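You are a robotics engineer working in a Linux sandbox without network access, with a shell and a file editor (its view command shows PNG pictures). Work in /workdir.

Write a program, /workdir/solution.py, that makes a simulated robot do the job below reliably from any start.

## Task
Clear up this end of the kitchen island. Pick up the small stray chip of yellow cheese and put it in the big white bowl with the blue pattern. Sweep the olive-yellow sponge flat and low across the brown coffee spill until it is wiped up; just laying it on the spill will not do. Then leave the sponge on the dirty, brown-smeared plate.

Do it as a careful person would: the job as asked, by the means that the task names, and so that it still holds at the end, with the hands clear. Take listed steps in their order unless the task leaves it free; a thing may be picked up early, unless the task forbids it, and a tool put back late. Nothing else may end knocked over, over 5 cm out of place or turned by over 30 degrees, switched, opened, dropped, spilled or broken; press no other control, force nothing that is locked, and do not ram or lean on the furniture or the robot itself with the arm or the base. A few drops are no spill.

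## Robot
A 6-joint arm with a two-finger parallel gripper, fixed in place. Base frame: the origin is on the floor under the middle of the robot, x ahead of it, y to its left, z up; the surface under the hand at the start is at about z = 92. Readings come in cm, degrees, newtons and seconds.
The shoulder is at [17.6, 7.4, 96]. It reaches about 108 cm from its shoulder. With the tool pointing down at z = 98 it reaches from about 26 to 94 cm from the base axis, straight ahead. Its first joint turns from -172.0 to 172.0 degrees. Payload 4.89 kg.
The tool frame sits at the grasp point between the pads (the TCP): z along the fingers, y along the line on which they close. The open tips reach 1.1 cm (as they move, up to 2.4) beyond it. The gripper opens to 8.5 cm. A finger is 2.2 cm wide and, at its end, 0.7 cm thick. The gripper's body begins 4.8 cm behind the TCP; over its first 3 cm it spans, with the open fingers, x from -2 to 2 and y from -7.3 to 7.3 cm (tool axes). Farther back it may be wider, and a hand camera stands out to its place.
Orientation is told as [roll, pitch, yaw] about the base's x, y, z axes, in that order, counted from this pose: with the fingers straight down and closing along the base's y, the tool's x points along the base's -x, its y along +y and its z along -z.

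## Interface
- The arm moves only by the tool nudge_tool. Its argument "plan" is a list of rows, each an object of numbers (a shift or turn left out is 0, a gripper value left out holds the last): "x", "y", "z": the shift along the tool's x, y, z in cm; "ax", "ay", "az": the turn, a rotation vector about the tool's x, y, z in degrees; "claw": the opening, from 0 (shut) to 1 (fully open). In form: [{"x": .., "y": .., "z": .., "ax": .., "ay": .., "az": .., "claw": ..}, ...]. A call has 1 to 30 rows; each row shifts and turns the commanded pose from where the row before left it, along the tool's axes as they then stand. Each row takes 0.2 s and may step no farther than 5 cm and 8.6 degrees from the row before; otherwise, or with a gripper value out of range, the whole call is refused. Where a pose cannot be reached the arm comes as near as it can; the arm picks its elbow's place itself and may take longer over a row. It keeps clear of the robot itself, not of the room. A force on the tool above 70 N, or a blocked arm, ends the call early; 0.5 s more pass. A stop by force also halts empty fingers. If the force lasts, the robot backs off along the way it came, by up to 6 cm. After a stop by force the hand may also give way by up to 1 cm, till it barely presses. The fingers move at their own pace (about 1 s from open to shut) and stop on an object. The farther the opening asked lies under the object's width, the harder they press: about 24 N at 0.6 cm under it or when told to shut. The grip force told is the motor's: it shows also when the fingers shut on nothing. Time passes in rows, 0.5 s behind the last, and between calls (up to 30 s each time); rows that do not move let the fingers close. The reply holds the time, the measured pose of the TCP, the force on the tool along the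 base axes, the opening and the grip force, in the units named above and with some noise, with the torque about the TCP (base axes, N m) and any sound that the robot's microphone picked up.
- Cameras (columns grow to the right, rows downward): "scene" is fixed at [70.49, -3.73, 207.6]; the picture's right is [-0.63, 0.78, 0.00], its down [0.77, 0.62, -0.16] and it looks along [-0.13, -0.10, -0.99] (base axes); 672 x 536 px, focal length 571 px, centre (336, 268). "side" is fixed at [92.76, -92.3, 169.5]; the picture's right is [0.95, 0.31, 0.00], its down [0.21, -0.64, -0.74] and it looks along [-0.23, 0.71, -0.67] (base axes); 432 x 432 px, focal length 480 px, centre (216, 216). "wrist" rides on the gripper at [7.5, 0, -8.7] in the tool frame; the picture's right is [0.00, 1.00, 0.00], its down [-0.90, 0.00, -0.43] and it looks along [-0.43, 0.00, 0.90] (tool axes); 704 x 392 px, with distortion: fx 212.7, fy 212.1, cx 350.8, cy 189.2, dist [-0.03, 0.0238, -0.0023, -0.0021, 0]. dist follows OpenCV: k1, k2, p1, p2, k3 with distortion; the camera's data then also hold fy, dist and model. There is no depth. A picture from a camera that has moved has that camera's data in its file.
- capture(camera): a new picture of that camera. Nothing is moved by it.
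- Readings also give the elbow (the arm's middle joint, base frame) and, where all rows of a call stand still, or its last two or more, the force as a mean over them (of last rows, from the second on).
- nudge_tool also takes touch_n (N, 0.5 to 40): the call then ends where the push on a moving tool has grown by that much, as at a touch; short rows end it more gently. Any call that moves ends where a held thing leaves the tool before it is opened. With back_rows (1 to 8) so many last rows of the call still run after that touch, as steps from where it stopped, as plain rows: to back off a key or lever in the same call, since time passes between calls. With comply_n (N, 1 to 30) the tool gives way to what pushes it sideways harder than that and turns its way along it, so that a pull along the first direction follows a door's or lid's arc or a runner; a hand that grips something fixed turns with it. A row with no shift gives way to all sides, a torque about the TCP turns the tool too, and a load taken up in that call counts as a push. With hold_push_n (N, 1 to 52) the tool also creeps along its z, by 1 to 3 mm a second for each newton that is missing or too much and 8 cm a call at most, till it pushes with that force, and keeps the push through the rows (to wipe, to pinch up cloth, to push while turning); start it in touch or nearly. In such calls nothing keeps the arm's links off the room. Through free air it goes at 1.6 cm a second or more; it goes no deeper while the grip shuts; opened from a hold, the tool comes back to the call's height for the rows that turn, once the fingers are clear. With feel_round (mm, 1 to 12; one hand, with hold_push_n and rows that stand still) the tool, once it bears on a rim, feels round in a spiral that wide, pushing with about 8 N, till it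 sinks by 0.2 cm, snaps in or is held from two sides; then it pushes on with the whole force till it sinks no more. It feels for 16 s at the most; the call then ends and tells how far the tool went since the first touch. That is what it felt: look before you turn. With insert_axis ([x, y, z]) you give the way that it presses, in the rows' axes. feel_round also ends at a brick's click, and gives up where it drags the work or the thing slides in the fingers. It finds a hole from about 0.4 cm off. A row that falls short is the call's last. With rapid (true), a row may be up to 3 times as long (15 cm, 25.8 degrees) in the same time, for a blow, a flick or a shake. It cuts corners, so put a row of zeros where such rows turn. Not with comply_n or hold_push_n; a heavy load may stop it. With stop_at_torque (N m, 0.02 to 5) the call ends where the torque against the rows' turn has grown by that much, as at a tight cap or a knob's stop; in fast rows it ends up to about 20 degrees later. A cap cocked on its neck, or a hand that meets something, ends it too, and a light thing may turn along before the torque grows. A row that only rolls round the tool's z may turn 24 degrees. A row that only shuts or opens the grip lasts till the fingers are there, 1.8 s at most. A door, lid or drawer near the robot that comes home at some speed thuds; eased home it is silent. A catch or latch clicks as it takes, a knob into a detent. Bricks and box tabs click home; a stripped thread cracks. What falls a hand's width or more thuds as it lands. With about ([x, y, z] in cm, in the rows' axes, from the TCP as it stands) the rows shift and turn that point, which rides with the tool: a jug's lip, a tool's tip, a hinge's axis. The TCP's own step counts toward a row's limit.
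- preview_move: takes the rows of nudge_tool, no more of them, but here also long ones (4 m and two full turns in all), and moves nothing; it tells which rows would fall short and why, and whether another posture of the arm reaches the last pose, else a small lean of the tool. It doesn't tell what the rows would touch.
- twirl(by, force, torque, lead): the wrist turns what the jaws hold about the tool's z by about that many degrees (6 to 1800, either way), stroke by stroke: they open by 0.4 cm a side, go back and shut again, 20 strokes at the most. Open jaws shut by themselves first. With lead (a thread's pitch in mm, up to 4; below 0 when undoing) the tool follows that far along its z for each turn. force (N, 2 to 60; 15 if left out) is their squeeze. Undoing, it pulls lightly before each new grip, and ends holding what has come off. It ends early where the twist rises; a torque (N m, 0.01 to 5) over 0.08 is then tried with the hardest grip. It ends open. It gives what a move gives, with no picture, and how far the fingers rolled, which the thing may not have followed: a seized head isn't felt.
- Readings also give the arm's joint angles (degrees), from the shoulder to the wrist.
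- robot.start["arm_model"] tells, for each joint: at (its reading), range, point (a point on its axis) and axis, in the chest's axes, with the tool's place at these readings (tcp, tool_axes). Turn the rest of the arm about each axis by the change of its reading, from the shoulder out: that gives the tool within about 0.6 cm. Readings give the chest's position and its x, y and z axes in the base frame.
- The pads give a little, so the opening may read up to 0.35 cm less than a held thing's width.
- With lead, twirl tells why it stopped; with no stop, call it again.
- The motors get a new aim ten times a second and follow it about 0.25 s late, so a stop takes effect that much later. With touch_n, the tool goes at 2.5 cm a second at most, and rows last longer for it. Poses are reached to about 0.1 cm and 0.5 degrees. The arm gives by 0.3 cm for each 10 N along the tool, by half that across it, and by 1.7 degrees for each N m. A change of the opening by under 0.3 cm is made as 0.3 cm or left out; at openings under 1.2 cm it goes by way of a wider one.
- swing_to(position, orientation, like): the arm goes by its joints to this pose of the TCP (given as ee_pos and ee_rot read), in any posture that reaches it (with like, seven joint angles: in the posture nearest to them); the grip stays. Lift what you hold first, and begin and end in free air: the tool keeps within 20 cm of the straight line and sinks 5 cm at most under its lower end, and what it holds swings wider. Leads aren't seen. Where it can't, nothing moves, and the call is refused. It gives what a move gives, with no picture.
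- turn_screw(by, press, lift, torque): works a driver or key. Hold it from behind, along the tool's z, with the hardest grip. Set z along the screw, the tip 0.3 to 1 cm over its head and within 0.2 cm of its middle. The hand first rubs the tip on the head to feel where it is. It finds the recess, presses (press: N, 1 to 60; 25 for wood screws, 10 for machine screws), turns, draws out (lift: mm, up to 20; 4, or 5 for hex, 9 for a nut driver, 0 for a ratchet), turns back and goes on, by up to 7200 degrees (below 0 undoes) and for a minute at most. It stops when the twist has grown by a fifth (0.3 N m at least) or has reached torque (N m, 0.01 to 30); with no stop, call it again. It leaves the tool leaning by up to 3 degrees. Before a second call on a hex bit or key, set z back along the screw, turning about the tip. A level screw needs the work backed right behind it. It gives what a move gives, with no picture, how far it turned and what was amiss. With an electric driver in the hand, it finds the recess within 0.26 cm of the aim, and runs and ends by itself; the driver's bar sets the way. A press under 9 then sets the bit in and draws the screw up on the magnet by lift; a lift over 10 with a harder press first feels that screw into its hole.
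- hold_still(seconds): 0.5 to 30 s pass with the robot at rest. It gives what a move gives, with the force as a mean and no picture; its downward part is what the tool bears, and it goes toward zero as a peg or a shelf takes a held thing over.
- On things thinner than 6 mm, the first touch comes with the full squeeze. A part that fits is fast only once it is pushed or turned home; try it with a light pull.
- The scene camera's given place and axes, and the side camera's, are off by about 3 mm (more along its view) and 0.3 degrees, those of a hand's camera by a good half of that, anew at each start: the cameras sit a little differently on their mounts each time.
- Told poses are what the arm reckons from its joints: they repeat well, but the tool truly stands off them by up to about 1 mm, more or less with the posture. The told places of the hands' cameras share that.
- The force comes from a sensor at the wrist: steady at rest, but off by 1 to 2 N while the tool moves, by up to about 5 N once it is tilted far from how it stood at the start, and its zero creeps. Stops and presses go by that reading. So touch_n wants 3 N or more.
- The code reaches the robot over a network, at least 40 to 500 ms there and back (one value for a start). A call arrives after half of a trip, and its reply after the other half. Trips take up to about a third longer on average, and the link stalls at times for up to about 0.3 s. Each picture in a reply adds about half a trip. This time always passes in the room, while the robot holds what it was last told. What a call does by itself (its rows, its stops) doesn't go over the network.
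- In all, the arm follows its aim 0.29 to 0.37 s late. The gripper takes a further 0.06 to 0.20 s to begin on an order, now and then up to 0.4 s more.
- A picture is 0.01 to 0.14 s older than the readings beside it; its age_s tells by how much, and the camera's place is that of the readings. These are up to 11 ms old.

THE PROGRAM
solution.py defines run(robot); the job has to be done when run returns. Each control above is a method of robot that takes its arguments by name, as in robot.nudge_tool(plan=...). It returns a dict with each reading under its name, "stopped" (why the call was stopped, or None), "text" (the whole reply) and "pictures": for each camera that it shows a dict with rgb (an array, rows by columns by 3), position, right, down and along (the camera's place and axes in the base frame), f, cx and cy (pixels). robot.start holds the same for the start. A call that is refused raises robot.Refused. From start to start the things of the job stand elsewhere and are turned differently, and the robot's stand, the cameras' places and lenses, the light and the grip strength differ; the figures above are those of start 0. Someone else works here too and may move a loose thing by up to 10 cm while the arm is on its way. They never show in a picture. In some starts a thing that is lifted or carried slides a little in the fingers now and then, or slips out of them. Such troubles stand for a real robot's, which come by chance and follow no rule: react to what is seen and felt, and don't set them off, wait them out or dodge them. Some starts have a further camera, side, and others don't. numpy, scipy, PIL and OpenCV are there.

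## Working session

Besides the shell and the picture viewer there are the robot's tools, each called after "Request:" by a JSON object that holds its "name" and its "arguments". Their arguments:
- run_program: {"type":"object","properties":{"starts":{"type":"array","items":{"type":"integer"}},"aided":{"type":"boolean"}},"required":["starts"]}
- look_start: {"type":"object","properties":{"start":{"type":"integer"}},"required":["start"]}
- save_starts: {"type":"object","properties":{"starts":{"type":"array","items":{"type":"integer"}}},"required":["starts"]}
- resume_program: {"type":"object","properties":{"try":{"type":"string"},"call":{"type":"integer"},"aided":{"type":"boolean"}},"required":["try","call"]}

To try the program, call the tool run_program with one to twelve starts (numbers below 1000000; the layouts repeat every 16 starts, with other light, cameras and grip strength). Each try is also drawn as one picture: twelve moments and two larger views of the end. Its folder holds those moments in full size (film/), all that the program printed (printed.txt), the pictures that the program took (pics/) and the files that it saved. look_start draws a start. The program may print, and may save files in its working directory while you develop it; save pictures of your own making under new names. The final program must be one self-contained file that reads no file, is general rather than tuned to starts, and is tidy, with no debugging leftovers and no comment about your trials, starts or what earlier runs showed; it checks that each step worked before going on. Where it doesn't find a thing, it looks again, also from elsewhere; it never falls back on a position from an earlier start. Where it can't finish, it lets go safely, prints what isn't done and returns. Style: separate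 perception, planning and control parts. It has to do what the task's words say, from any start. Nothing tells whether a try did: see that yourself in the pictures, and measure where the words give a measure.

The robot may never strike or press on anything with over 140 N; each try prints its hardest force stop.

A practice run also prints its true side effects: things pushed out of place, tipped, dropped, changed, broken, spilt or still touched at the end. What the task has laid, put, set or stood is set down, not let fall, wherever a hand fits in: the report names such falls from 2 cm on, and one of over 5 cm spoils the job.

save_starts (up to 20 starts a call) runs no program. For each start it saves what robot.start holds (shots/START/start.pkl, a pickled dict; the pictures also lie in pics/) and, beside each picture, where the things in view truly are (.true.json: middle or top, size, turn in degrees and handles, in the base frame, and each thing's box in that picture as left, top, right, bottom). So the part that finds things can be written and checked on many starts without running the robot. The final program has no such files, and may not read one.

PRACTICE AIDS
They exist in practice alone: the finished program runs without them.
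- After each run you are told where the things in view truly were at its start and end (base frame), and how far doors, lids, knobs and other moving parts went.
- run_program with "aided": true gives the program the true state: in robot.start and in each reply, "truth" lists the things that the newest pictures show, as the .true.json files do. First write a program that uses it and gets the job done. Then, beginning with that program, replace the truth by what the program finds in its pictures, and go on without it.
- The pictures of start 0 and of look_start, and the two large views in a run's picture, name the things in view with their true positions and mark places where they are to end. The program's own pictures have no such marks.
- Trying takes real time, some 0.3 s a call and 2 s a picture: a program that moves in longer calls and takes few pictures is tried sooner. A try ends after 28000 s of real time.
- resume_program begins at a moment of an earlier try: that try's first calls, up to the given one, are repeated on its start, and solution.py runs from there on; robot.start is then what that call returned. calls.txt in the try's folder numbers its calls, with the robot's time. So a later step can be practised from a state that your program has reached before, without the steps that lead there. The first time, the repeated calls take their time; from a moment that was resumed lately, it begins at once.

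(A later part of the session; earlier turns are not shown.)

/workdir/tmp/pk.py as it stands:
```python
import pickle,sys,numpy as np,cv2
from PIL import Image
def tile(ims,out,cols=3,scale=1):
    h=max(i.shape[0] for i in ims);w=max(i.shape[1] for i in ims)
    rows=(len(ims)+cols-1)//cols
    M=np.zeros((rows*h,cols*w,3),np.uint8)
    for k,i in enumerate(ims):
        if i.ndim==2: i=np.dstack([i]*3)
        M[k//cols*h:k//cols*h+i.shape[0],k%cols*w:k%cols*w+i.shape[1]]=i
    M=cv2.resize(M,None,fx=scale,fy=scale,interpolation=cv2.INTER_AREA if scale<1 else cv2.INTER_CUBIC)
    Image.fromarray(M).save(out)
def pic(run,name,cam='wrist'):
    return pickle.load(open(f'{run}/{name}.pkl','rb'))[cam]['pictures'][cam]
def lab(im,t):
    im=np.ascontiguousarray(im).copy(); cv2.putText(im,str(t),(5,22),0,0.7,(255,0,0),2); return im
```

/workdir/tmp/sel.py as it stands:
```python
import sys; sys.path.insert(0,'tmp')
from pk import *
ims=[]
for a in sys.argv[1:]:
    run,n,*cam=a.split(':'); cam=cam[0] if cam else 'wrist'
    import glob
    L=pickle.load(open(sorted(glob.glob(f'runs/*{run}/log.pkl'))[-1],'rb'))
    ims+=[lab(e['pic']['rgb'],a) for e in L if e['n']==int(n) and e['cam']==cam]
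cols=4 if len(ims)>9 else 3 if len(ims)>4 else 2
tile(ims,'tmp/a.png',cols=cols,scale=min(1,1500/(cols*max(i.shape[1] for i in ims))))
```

Request:
{"name": "run_program", "arguments": {"starts": [200,206,209,210,211,212,213,214,215], "aided": true}}

```text
start 200: the program ran to its end; ended at 155 s after 75 calls; force stops 0; side effects: none; picture: runs/018_start200/film.png
truly, at the start (base frame, cm): hard cheese middle [8.0, -71.2, 93.0], turned 147.0 degrees; patterned bowl middle [40.4, -88.3, 96.3], turned -40.0 degrees; sponge middle [38.9, -46.0, 93.6]; supper plate middle [38.0, -26.0, 93.0], turned -132.0 degrees
truly, at the end (base frame, cm): hard cheese middle [39.5, -85.9, 93.6], turned 115.0 degrees; patterned bowl middle [40.4, -88.3, 96.3], turned -40.0 degrees; sponge middle [37.9, -26.0, 94.5]; supper plate middle [38.0, -26.0, 93.0], turned -132.0 degrees
FAULT kind ('cheese_slid', 'sponge_slid')
FAULT: load hangs lower than thought
FAULT: load hangs lower than thought
   sight sponge 647 err [-2.23 -2.76] dyaw 1.3 (5.6, 3.2, 8.6) doubt 0.76
Done: cheese in the bowl, spill wiped up, sponge on the plate.
calls 75 time 153.7

start 206: the program ran to its end; ended at 186 s after 103 calls; force stops 0; side effects: none; picture: runs/018_start206/film.png
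truly, at the start (base frame, cm): hard cheese middle [60.5, -27.4, 93.0], turned -142.0 degrees; patterned bowl middle [93.7, -47.0, 96.3], turned 135.0 degrees; sponge middle [70.0, -5.0, 93.6]; supper plate middle [59.4, 21.3, 93.0], turned -165.0 degrees
truly, at the end (base frame, cm): hard cheese middle [94.1, -47.0, 93.6], turned 155.0 degrees; patterned bowl middle [93.7, -47.0, 96.3], turned 135.0 degrees; sponge middle [59.4, 21.4, 94.5]; supper plate middle [59.4, 21.3, 93.0], turned -165.0 degrees; wooden cooking spoon middle [102.4, 23.6, 109.7], turned -155.0 degrees; ribbed mug middle [98.7, 6.9, 98.9], turned 35.0 degrees
truly, parts that move: pop-up plug slides from 0 (shut) to 6 (open) mm: 0 at the start, 0 to 0 on the way, 0 at the end
FAULT kind ('cheese_near_bowl', 'sponge_end')
FAULT: dropping cheese at [ 78.86 -37.5  107.  ]
16 ['pick_up', 'set_gap'] 1 t 28.6 [78.85, -37.51, 106.99] [-0.1, -0.1, -139.4] F [0.0, 0.1, 0.0] gap 4.36 0.0 q 28.7 102.8  ['heard: thud']
Setback: injected drop
Setback: the arm fell short of its goal
Done: cheese in the bowl, spill wiped up, sponge on the plate.
calls 103 time 185.3

start 209: the program ran to its end; ended at 218 s after 126 calls; force stops 0; side effects: none; picture: runs/018_start209/film.png
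truly, at the start (base frame, cm): hard cheese middle [76.2, -40.0, 93.0], turned 150.0 degrees; patterned bowl middle [98.6, -49.1, 96.3], turned -116.0 degrees; sponge middle [70.0, -5.0, 93.6]; supper plate middle [69.3, 15.5, 93.0], turned 86.0 degrees
truly, at the end (base frame, cm): hard cheese middle [94.7, -47.2, 94.1], turned 63.0 degrees; patterned bowl middle [98.6, -49.1, 96.3], turned -116.0 degrees; sponge middle [69.2, 15.2, 94.5]; supper plate middle [69.3, 15.5, 93.0], turned 86.0 degrees; ribbed mug middle [98.7, 6.9, 98.9], turned 35.0 degrees; wooden cooking spoon middle [102.4, 23.6, 109.7], turned -155.0 degrees; stoneware spoon jug middle [102.0, 25.0, 105.3], turned -160.0 degrees; black tray middle [102.0, 0.0, 92.8], turned 180.0 degrees; speckled mug middle [106.5, -5.4, 98.9], turned -125.0 degrees; skimmer middle [107.0, 28.5, 110.6], turned 24.0 degrees; wooden trivet middle [104.5, 25.9, 94.5], turned 180.0 degrees
truly, parts that move: pop-up plug slides from 0 (shut) to 6 (open) mm: 0 at the start, 0 to 0 on the way, 0 at the end
FAULT kind ('cheese_on_rim', 'sponge_plate_rim')
FAULT: dropping cheese at [ 78.84 -37.6  107.02]
16 ['pick_up', 'set_gap'] 1 t 28.2 [78.85, -37.6, 107.02] [0.1, 0.2, -118.6] F [-0.3, -0.4, 0.5] gap 4.51 0.0 q 29.0 81.9  ['heard: thud']
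Setback: injected drop
FAULT: dropping sponge at [ 69.74   6.61 107.05]
Setback: injected drop
Done: cheese in the bowl, spill wiped up, sponge on the plate.
calls 126 time 217.8

start 210: the program ran to its end; ended at 150 s after 76 calls; force stops 0; side effects: none; picture: runs/018_start210/film.png
truly, at the start (base frame, cm): hard cheese middle [26.2, -80.6, 93.0], turned -140.0 degrees; patterned bowl middle [48.9, -96.5, 96.3], turned -68.0 degrees; sponge middle [49.5, -42.4, 93.6]; supper plate middle [55.3, -10.5, 93.0], turned 81.0 degrees
truly, at the end (base frame, cm): hard cheese middle [47.7, -94.2, 93.6], turned 117.0 degrees; patterned bowl middle [48.9, -96.5, 96.3], turned -68.0 degrees; sponge middle [55.4, -10.6, 94.5]; supper plate middle [55.3, -10.5, 93.0], turned 81.0 degrees
truly, parts that move: pop-up plug slides from 0 (shut) to 6 (open) mm: 0 at the start, 0 to 0 on the way, 0 at the end
FAULT kind ('cheese_slid', 'sponge_slid')
FAULT: load hangs lower than thought
FAULT: load hangs lower than thought
Done: cheese in the bowl, spill wiped up, sponge on the plate.
calls 76 time 149.4

start 211: the program ran to its end; ended at 275 s after 152 calls; force stops 0; side effects: none; picture: runs/018_start211/film.png
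truly, at the start (base frame, cm): hard cheese middle [48.2, -30.1, 93.0], turned 29.0 degrees; patterned bowl middle [102.5, -42.7, 96.3], turned 7.0 degrees; sponge middle [65.0, 5.0, 93.6]; supper plate middle [44.9, 12.2, 93.0], turned -127.0 degrees
truly, at the end (base frame, cm): hard cheese middle [99.8, -41.7, 93.6], turned -20.0 degrees; patterned bowl middle [102.5, -42.7, 96.3], turned 7.0 degrees; sponge middle [45.0, 11.8, 94.5]; supper plate middle [44.9, 11.9, 93.0], turned -124.0 degrees
FAULT kind ('cheese_on_rim', 'sponge_plate_rim')
FAULT: dropping cheese at [ 80.93 -33.13 107.13]
16 ['pick_up', 'set_gap'] 1 t 30.9 [80.93, -33.14, 107.1] [0.0, 0.1, -151.2] F [-0.2, 0.5, 0.4] gap 4.37 0.2 q 29.0 117.9  ['heard: thud']
Setback: injected drop
FAULT: dropping sponge at [ 53.89   8.71 107.02]
Setback: injected drop
Setback: the sponge doesn't come to lie on the counter
Done: cheese in the bowl, spill wiped up, sponge on the plate.
calls 152 time 274.6

start 212: the program ran to its end; ended at 474 s after 413 calls; force stops 0; side effects: none; picture: runs/018_start212/film.png
truly, at the start (base frame, cm): hard cheese middle [49.8, -55.5, 93.0], turned -23.0 degrees; patterned bowl middle [97.9, -33.6, 96.3], turned -170.0 degrees; sponge middle [70.0, -5.0, 93.6]; supper plate middle [54.4, -1.3, 93.0], turned -78.0 degrees
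truly, at the end (base frame, cm): hard cheese middle [87.8, -32.9, 93.3], turned -156.0 degrees; patterned bowl middle [97.9, -33.6, 96.3], turned -170.0 degrees; sponge middle [54.8, -1.4, 94.5]; supper plate middle [54.4, -1.3, 93.0], turned -78.0 degrees
FAULT kind ('cheese_on_rim', 'sponge_plate_rim')
   truth 9 hard cheese [49.8, -55.5, 93.0] -> [43.0, -57.1, 93.0] 0
Setback: the cheese no longer shows where it was
FAULT: dropping cheese at [ 80.82 -33.55 106.99]
28 ['pick_up', 'set_gap'] 1 t 45.9 [80.83, -33.55, 107.0] [0.0, -0.2, 160.6] F [-0.3, -0.5, -0.7] gap 4.36 0.0 q 28.2 165.9  ['heard: thud']
Setback: injected drop
Setback: the cheese doesn't show from close by
Setback: the cheese doesn't show from close by
Setback: the cheese doesn't show from close by
Setback: the cheese doesn't show from close by
FAULT: dropping sponge at [ 63.33  -3.21 107.03]
Setback: injected drop
Setback: the cheese doesn't show from close by
Setback: the cheese doesn't show from close by
Setback: the cheese doesn't show from close by
Setback: the cheese doesn't show from close by
Setback: the cheese doesn't show from close by
Setback: the cheese doesn't show from close by
Not done: the cheese isn't in the bowl.
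calls 413 time 474.3

start 213: the program ran to its end; ended at 216 s after 119 calls; force stops 0; side effects: none; picture: runs/018_start213/film.png
truly, at the start (base frame, cm): hard cheese middle [60.2, -54.5, 93.0], turned 82.0 degrees; patterned bowl middle [99.5, -44.4, 96.3], turned 101.0 degrees; sponge middle [65.0, -5.0, 93.6]; supper plate middle [44.8, 15.7, 93.0], turned 35.0 degrees
truly, at the end (base frame, cm): hard cheese middle [97.7, -43.5, 93.9], turned -96.0 degrees; patterned bowl middle [99.5, -44.4, 96.3], turned 101.0 degrees; sponge middle [45.2, 15.7, 94.5]; supper plate middle [44.8, 15.7, 93.0], turned 35.0 degrees
FAULT kind ('cheese_on_rim', 'sponge_plate_rim')
FAULT: dropping cheese at [ 77.95 -39.15 107.12]
16 ['pick_up', 'set_gap'] 1 t 31.3 [77.93, -39.17, 107.14] [0.2, 0.0, 174.1] F [0.2, -0.6, 0.3] gap 4.51 0.1 q 29.1 147.9  ['heard: thud']
Setback: injected drop
FAULT: dropping sponge at [ 51.64   9.01 107.01]
Setback: injected drop
Done: cheese in the bowl, spill wiped up, sponge on the plate.
calls 119 time 215.2

start 214: the program ran to its end; ended at 211 s after 129 calls; force stops 0; side effects: none; picture: runs/018_start214/film.png
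truly, at the start (base frame, cm): hard cheese middle [75.5, -33.1, 93.0], turned -76.0 degrees; patterned bowl middle [92.8, -48.5, 96.3], turned 87.0 degrees; sponge middle [65.0, -5.0, 93.6]; supper plate middle [68.3, 13.6, 93.0], turned -100.0 degrees
truly, at the end (base frame, cm): hard cheese middle [85.1, -51.3, 93.6], turned -120.0 degrees; patterned bowl middle [87.4, -52.8, 96.3], turned 89.0 degrees; sponge middle [68.4, 13.4, 94.5]; supper plate middle [68.3, 13.6, 93.0], turned -100.0 degrees; ribbed mug middle [93.7, 6.9, 98.9], turned 35.0 degrees; wooden cooking spoon middle [97.4, 23.6, 109.7], turned -155.0 degrees; stoneware spoon jug middle [97.0, 25.0, 105.3], turned -160.0 degrees; black tray middle [97.0, 0.0, 92.8], turned -180.0 degrees; speckled mug middle [101.5, -5.3, 98.9], turned -125.0 degrees; skimmer middle [101.9, 28.6, 110.6], turned 24.0 degrees; wooden trivet middle [99.5, 26.0, 94.5], turned -180.0 degrees; terracotta trivet middle [99.5, 26.0, 92.9], turned -180.0 degrees
FAULT kind ('cheese_on_rim', 'sponge_plate_rim')
FAULT: dropping cheese at [ 79.03 -37.24 107.08]
16 ['pick_up', 'set_gap'] 1 t 28.3 [79.02, -37.23, 107.08] [0.0, 0.0, -166.6] F [-0.3, 0.2, 0.6] gap 4.53 0.0 q 28.7 130.2  ['heard: thud']
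Setback: injected drop
   truth 29 patterned bowl [92.8, -48.5, 96.3] -> [87.4, -52.8, 96.3] 0
FAULT: dropping sponge at [ 66.9    4.58 107.03]
Setback: injected drop
Setback: the sponge no longer shows where it was
Done: cheese in the bowl, spill wiped up, sponge on the plate.
calls 129 time 210.6

start 215: the program ran to its end; ended at 307 s after 161 calls; force stops 0; side effects: none; picture: runs/018_start215/film.png
truly, at the start (base frame, cm): hard cheese middle [75.1, -44.3, 93.0], turned -88.0 degrees; patterned bowl middle [102.0, -43.8, 96.3], turned 72.0 degrees; sponge middle [70.0, -10.0, 93.6]; supper plate middle [68.2, 18.0, 93.0], turned 164.0 degrees
truly, at the end (base frame, cm): hard cheese middle [99.2, -42.6, 93.6], turned -111.0 degrees; patterned bowl middle [102.0, -43.8, 96.3], turned 72.0 degrees; sponge middle [68.0, 18.0, 94.5]; supper plate middle [68.2, 18.0, 93.0], turned 164.0 degrees; wooden cooking spoon middle [102.4, 18.6, 109.7], turned -155.0 degrees; ribbed mug middle [98.7, 1.9, 98.9], turned 35.0 degrees; stoneware spoon jug middle [102.0, 20.0, 105.3], turned -160.0 degrees; skimmer middle [106.9, 23.6, 110.6], turned 24.0 degrees; wooden trivet middle [104.5, 21.0, 94.5], turned -180.0 degrees; black tray middle [102.0, -5.0, 92.8], turned -180.0 degrees; terracotta trivet middle [104.5, 21.0, 92.9], turned -180.0 degrees
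truly, parts that move: pop-up plug slides from 0 (shut) to 6 (open) mm: 0 at the start, 0 to 0 on the way, 0 at the end
FAULT kind ('cheese_on_rim', 'sponge_plate_rim')
FAULT: dropping cheese at [ 79.53 -36.16 107.09]
16 ['pick_up', 'set_gap'] 1 t 32.8 [79.5, -36.16, 107.11] [0.1, -0.2, -177.1] F [0.2, 0.0, -0.3] gap 4.56 0.1 q 28.4 141.6  ['heard: thud']
Setback: injected drop
FAULT: dropping sponge at [ 69.15   8.66 107.1 ]
Setback: injected drop
Setback: the sponge doesn't come to lie on the counter
Done: cheese in the bowl, spill wiped up, sponge on the plate.
calls 161 time 306.1
```

```bash
cd /workdir && cut -c1-170 runs/018_start212/trace.txt | grep -v "sight \(bowl\|plate\|spill\|sponge\)" | awk '/FAULT: dropping cheese/{f=1} f' | sed -n 5,50p; cut -c1-200 runs/018_start206/trace.txt | grep -B4 -A8 "fell short" | grep -v sight
```

```text
Setback: injected drop
31 ['get_clear', 'rest'] 0 t 49.2 [80.83, -33.55, 107.0] [0.0, -0.2, 160.6] F [-0.1, -0.2, -0.8] gap 1.22 0.0 q 28.2 165.9  
32 ['release', 'set_gap'] 1 t 50.5 [80.83, -33.55, 107.0] [0.0, -0.2, 160.6] F [-0.3, -0.4, -0.9] gap 3.17 0.2 q 28.2 165.9  
33 ['look_closely', 'travel'] 13 t 53.8 [77.43, -40.22, 107.05] [0.1, 0.0, -114.3] F [0.1, 0.2, -0.8] gap 3.17 0.1 q 29.1 75.5  
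   truth 34 hard cheese [43.0, -57.1, 93.0] -> [87.8, -32.9, 93.3] 90
   sight cheese 212 none
   sight cheese 212 none
   sight cheese 546 none
   sight cheese 212 none
   sight cheese 546 none
37 ['search', 'travel'] 13 t 57.6 [50.1, -33.74, 128.05] [0.2, 0.1, -119.8] F [0.1, -0.4, -0.8] gap 3.17 0.1 q 58.6 68.4  
   sight cheese 212 err [-0.54 -0.38] dyaw 39.0 (2.6, 2.4, 2.0) doubt 2.05
   sight cheese 546 none
40 ['look_closely', 'travel'] 11 t 60.8 [79.39, -36.55, 107.0] [-0.1, 0.2, -112.4] F [-0.3, 0.1, -0.4] gap 3.17 0.0 q 28.4 76.4  
   sight cheese 212 none
   sight cheese 212 none
   sight cheese 546 none
   sight cheese 212 none
   sight cheese 546 none
44 ['search', 'travel'] 13 t 64.6 [50.11, -33.74, 128.05] [-0.1, 0.0, -119.5] F [0.0, -0.4, -0.7] gap 3.17 0.0 q 58.2 68.1  
   sight cheese 212 err [-0.56 -0.32] dyaw 33.0 (2.6, 2.4, 2.0) doubt 1.50
   sight cheese 546 none
47 ['look_closely', 'travel'] 11 t 67.8 [79.36, -36.55, 107.07] [0.0, 0.1, -112.4] F [-0.4, 0.2, 0.2] gap 3.17 0.1 q 28.7 76.5  
   sight cheese 212 none
   sight cheese 212 none
   sight cheese 546 none
   sight cheese 212 none
   sight cheese 546 none
51 ['search', 'travel'] 13 t 71.5 [50.12, -33.67, 128.02] [0.0, 0.1, -119.8] F [-0.2, -0.8, -0.5] gap 3.17 0.1 q 58.5 68.5  
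   sight cheese 212 err [-0.52 -0.39] dyaw 39.0 (2.6, 2.4, 2.0) doubt 1.44
   sight cheese 546 none
54 ['look_closely', 'travel'] 11 t 74.7 [79.35, -36.52, 107.01] [-0.1, 0.1, -112.5] F [-0.2, 0.3, -0.4] gap 3.17 0.1 q 28.6 76.5  
   sight cheese 212 none
   sight cheese 212 none
   sight cheese 546 none
   sight cheese 212 none
   sight cheese 546 none
58 ['search', 'travel'] 13 t 78.4 [50.06, -33.6, 128.06] [0.0, -0.1, -119.9] F [0.3, -0.1, 0.0] gap 3.17 0.0 q 58.5 68.6  
   sight cheese 212 err [-0.63 -0.38] dyaw 39.0 (2.6, 2.4, 2.0) doubt 1.42
   sight cheese 546 none
Setback: the cheese doesn't show from close by
61 ['get_clear', 'rest'] 0 t 79.8 [50.11, -33.61, 128.03] [-0.1, -0.1, -119.8] F [0.4, 0.1, -0.2] gap 3.17 0.0 q 58.4 68.6  
   sight cheese 212 err [-0.62 -0.39] dyaw 33.0 (2.6, 2.4, 2.0) doubt 1.46
   sight cheese 546 none
64 ['look_closely', 'travel'] 13 t 83.3 [79.39, -36.65, 106.99] [-0.2, 0.0, -112.4] F [-0.3, 0.3, 0.0] gap 3.17 0.0 q 28.1 76.5  
   sight cheese 212 none
62 ['pick_up', 'rise'] 5 t 100.8 [69.99, -4.92, 107.07] [0.0, 0.0, -90.0] F [0.2, 0.1, -0.5] gap 4.32 4.3 q 78.0 73.6  
63 ['pick_up', 'travel'] 18 t 105.3 [71.99, -5.24, 107.0] [6.3, 79.5, -177.9] F [4.9, -2.1, 2.3] gap 4.32 5.0 q 123.6 175.3  
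64 ['pick_up', 'travel'] 3 t 106.8 [71.91, -5.37, 107.01] [6.4, 79.5, -177.7] F [5.1, -2.1, 2.5] gap 4.32 5.3 q 123.7 175.2  
65 ['pick_up', 'travel'] 21 t 108.0 [71.95, -5.35, 106.9] [6.4, 79.5, -177.7] F [4.8, -2.0, 2.4] gap 4.32 4.5 q 123.7 175.2  
Setback: the arm fell short of its goal
66 ['get_clear', 'rest'] 0 t 109.0 [71.95, -5.35, 106.91] [6.4, 79.5, -177.7] F [5.0, -2.2, 2.4] gap 4.32 4.9 q 123.7 175.2  
67 ['rise', 'straight'] 3 t 110.4 [72.05, -5.09, 107.0] [6.4, 79.5, -177.8] F [4.9, -1.9, 2.7] gap 4.32 4.5 q 123.5 175.3  
68 ['look_for_stains', 'travel'] 17 t 114.5 [51.86, -28.89, 109.96] [0.1, 0.0, -112.2] F [0.1, 0.3, -0.3] gap 4.32 4.6 q 91.5 65.7  
   truth 69 sponge [70.0, -5.0, 93.6] -> [51.9, -28.9, 107.8] 
```

View /workdir/runs/018_start212/film.png

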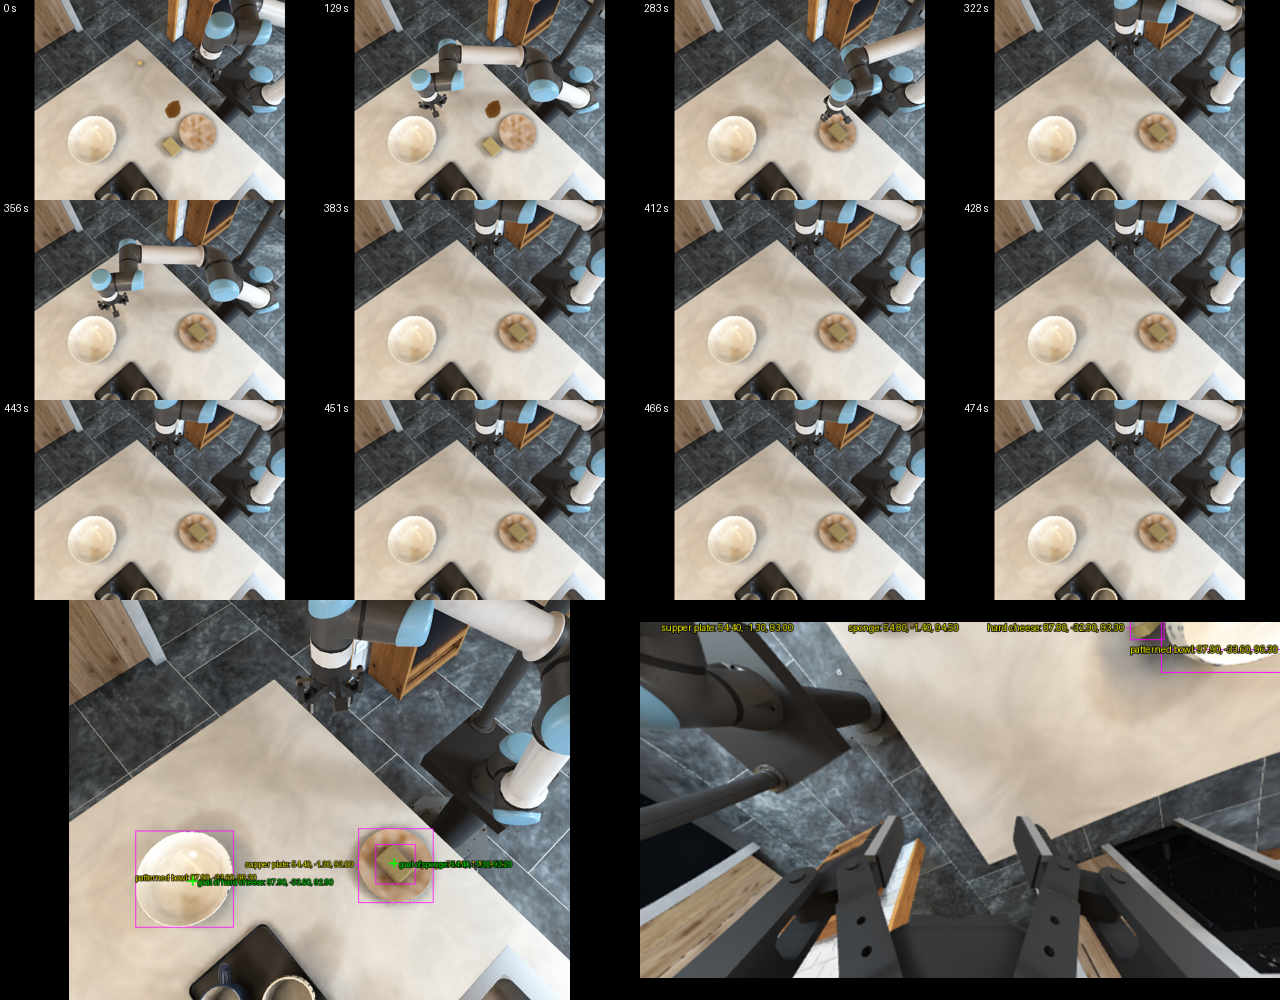

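```bash
cd /workdir && cut -c1-150 runs/018_start212/trace.txt | grep -v "sight \(bowl\|plate\|spill\|sponge\)" | awk '/leave_sponge|stand_back/{f=1} f' | sed -n 8,50p
```

```text
214 ['set_down', 'rise'] 5 t 281.8 [54.38, -1.34, 106.95] [0.2, 0.2, -91.1] F [0.2, 0.1, -0.9] gap 7.27 0.2 q 103.6 73.3  
215 ['look_closely', 'travel'] 4 t 283.3 [54.25, -8.88, 106.95] [-0.2, -0.1, -91.6] F [0.4, 0.1, -1.0] gap 7.27 0.0 q 102.5 65.4  
   truth 216 sponge [54.4, -1.3, 97.2] -> [54.8, -1.4, 94.5] 
218 ['get_clear', 'rest'] 0 t 284.6 [54.26, -8.85, 106.96] [-0.1, -0.2, -91.6] F [0.4, 0.3, -1.0] gap 7.27 0.2 q 102.5 65.5  
219 ['stand_back', 'rise'] 6 t 286.6 [54.21, -8.82, 118.0] [-0.1, -0.2, -91.6] F [0.1, -0.7, -0.6] gap 7.27 0.1 q 87.0 65.5  
222 ['get_clear', 'rest'] 0 t 287.9 [54.21, -8.82, 117.98] [-0.1, -0.2, -91.6] F [0.1, -0.6, -0.6] gap 7.27 0.0 q 87.0 65.5  
   sight cheese 212 none
   sight cheese 546 none
225 ['search', 'travel'] 9 t 290.6 [49.89, -33.76, 128.0] [-0.2, -0.1, -119.7] F [0.2, 0.0, -1.0] gap 7.27 0.0 q 58.6 68.2  
   sight cheese 212 err [-0.69 -0.41] dyaw 31.5 (2.6, 2.4, 2.0) doubt 1.54
   sight cheese 546 none
228 ['look_closely', 'travel'] 13 t 294.2 [79.18, -36.71, 107.02] [-0.1, 0.2, -112.4] F [0.2, 0.2, -0.2] gap 7.27 0.1 q 29.0 76.3  
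   sight cheese 212 none
   sight cheese 212 none
   sight cheese 546 none
   sight cheese 212 none
   sight cheese 546 none
232 ['search', 'travel'] 13 t 298.0 [49.96, -33.68, 127.97] [0.2, 0.1, -119.9] F [0.3, 0.2, -0.3] gap 7.27 0.0 q 58.9 68.3  
   sight cheese 212 err [-0.6  -0.36] dyaw 39.0 (2.6, 2.4, 2.0) doubt 1.57
   sight cheese 546 none
235 ['look_closely', 'travel'] 13 t 301.6 [79.19, -36.65, 106.99] [-0.2, 0.0, -112.4] F [-0.1, -0.2, -0.4] gap 7.27 0.1 q 28.8 76.5  
   sight cheese 212 none
   sight cheese 212 none
   sight cheese 546 none
   sight cheese 212 none
   sight cheese 546 none
239 ['search', 'travel'] 13 t 305.3 [49.96, -33.73, 127.96] [0.0, 0.2, -119.7] F [0.5, 0.0, -0.6] gap 7.27 0.1 q 58.7 68.2  
   sight cheese 212 err [-0.52 -0.38] dyaw 33.0 (2.6, 2.4, 2.0) doubt 1.51
   sight cheese 546 none
242 ['look_closely', 'travel'] 13 t 309.1 [79.2, -36.59, 106.99] [0.1, -0.1, -112.2] F [0.1, -0.1, 0.1] gap 7.27 0.0 q 29.9 76.2  
   sight cheese 212 none
   sight cheese 212 none
   sight cheese 546 none
   sight cheese 212 none
   sight cheese 546 none
246 ['search', 'travel'] 13 t 312.9 [49.91, -33.69, 127.96] [0.1, -0.1, -119.9] F [0.3, 0.1, -0.9] gap 7.27 0.1 q 59.0 68.4  
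   sight cheese 212 err [-0.71 -0.41] dyaw 33.0 (2.6, 2.4, 2.0) doubt 1.58
   sight cheese 546 none
249 ['look_closely', 'travel'] 13 t 316.5 [79.1, -36.66, 106.98] [0.0, 0.1, -112.6] F [0.0, 0.0, 0.0] gap 7.27 0.1 q 29.8 76.5  
   sight cheese 212 none
   sight cheese 212 none
   sight cheese 546 none
   sight cheese 212 none
```

```bash
cd /workdir && cut -c1-150 runs/018_start212/trace.txt | grep -v "sight \(bowl\|plate\|spill\|sponge\)" | tail -32; python3 tmp/sel.py start212:226 start212:229 start212:408 start212:412
```

```text
   sight cheese 212 err [-0.5  -0.32] dyaw 39.0 (2.6, 2.4, 2.0) doubt 1.54
   sight cheese 546 none
390 ['look_closely', 'travel'] 13 t 454.5 [79.07, -36.44, 107.01] [0.1, -0.1, -112.5] F [0.3, -0.4, 0.4] gap 7.27 0.0 q 30.7 76.6  
   sight cheese 212 none
   sight cheese 212 none
   sight cheese 546 none
   sight cheese 212 none
   sight cheese 546 none
394 ['search', 'travel'] 13 t 458.2 [49.75, -33.6, 127.99] [0.2, -0.2, -119.7] F [0.7, -0.2, -0.4] gap 7.27 0.2 q 59.4 68.1  
   sight cheese 212 err [-0.63 -0.42] dyaw 33.0 (2.6, 2.4, 2.0) doubt 1.63
   sight cheese 546 none
397 ['look_closely', 'travel'] 13 t 461.8 [79.02, -36.58, 106.96] [0.1, 0.1, -112.6] F [0.0, -0.3, -0.5] gap 7.27 0.1 q 30.6 76.5  
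   sight cheese 212 none
   sight cheese 212 none
   sight cheese 546 none
   sight cheese 212 none
   sight cheese 546 none
401 ['search', 'travel'] 13 t 465.5 [49.8, -33.55, 128.0] [0.0, -0.2, -119.5] F [0.8, -0.3, -0.4] gap 7.27 0.1 q 59.1 68.1  
   sight cheese 212 err [-0.62 -0.37] dyaw 33.0 (2.6, 2.4, 2.0) doubt 1.53
   sight cheese 546 none
404 ['look_closely', 'travel'] 13 t 469.1 [79.01, -36.55, 107.04] [-0.1, 0.0, -112.4] F [-0.3, -0.4, 0.3] gap 7.27 0.0 q 30.1 76.4  
   sight cheese 212 none
   sight cheese 212 none
   sight cheese 546 none
   sight cheese 212 none
   sight cheese 546 none
408 ['search', 'travel'] 13 t 472.9 [49.82, -33.6, 128.0] [0.1, 0.2, -119.6] F [0.0, -0.3, -0.5] gap 7.27 0.0 q 59.1 68.0  
   sight cheese 212 err [-0.52 -0.37] dyaw 39.0 (2.6, 2.4, 2.0) doubt 1.64
   sight cheese 546 none
Setback: the cheese doesn't show from close by
411 ['get_clear', 'rest'] 0 t 474.3 [49.83, -33.61, 127.99] [0.0, 0.2, -119.6] F [0.2, -0.5, -0.4] gap 7.27 0.1 q 59.0 68.0  
Not done: the cheese isn't in the bowl.
```

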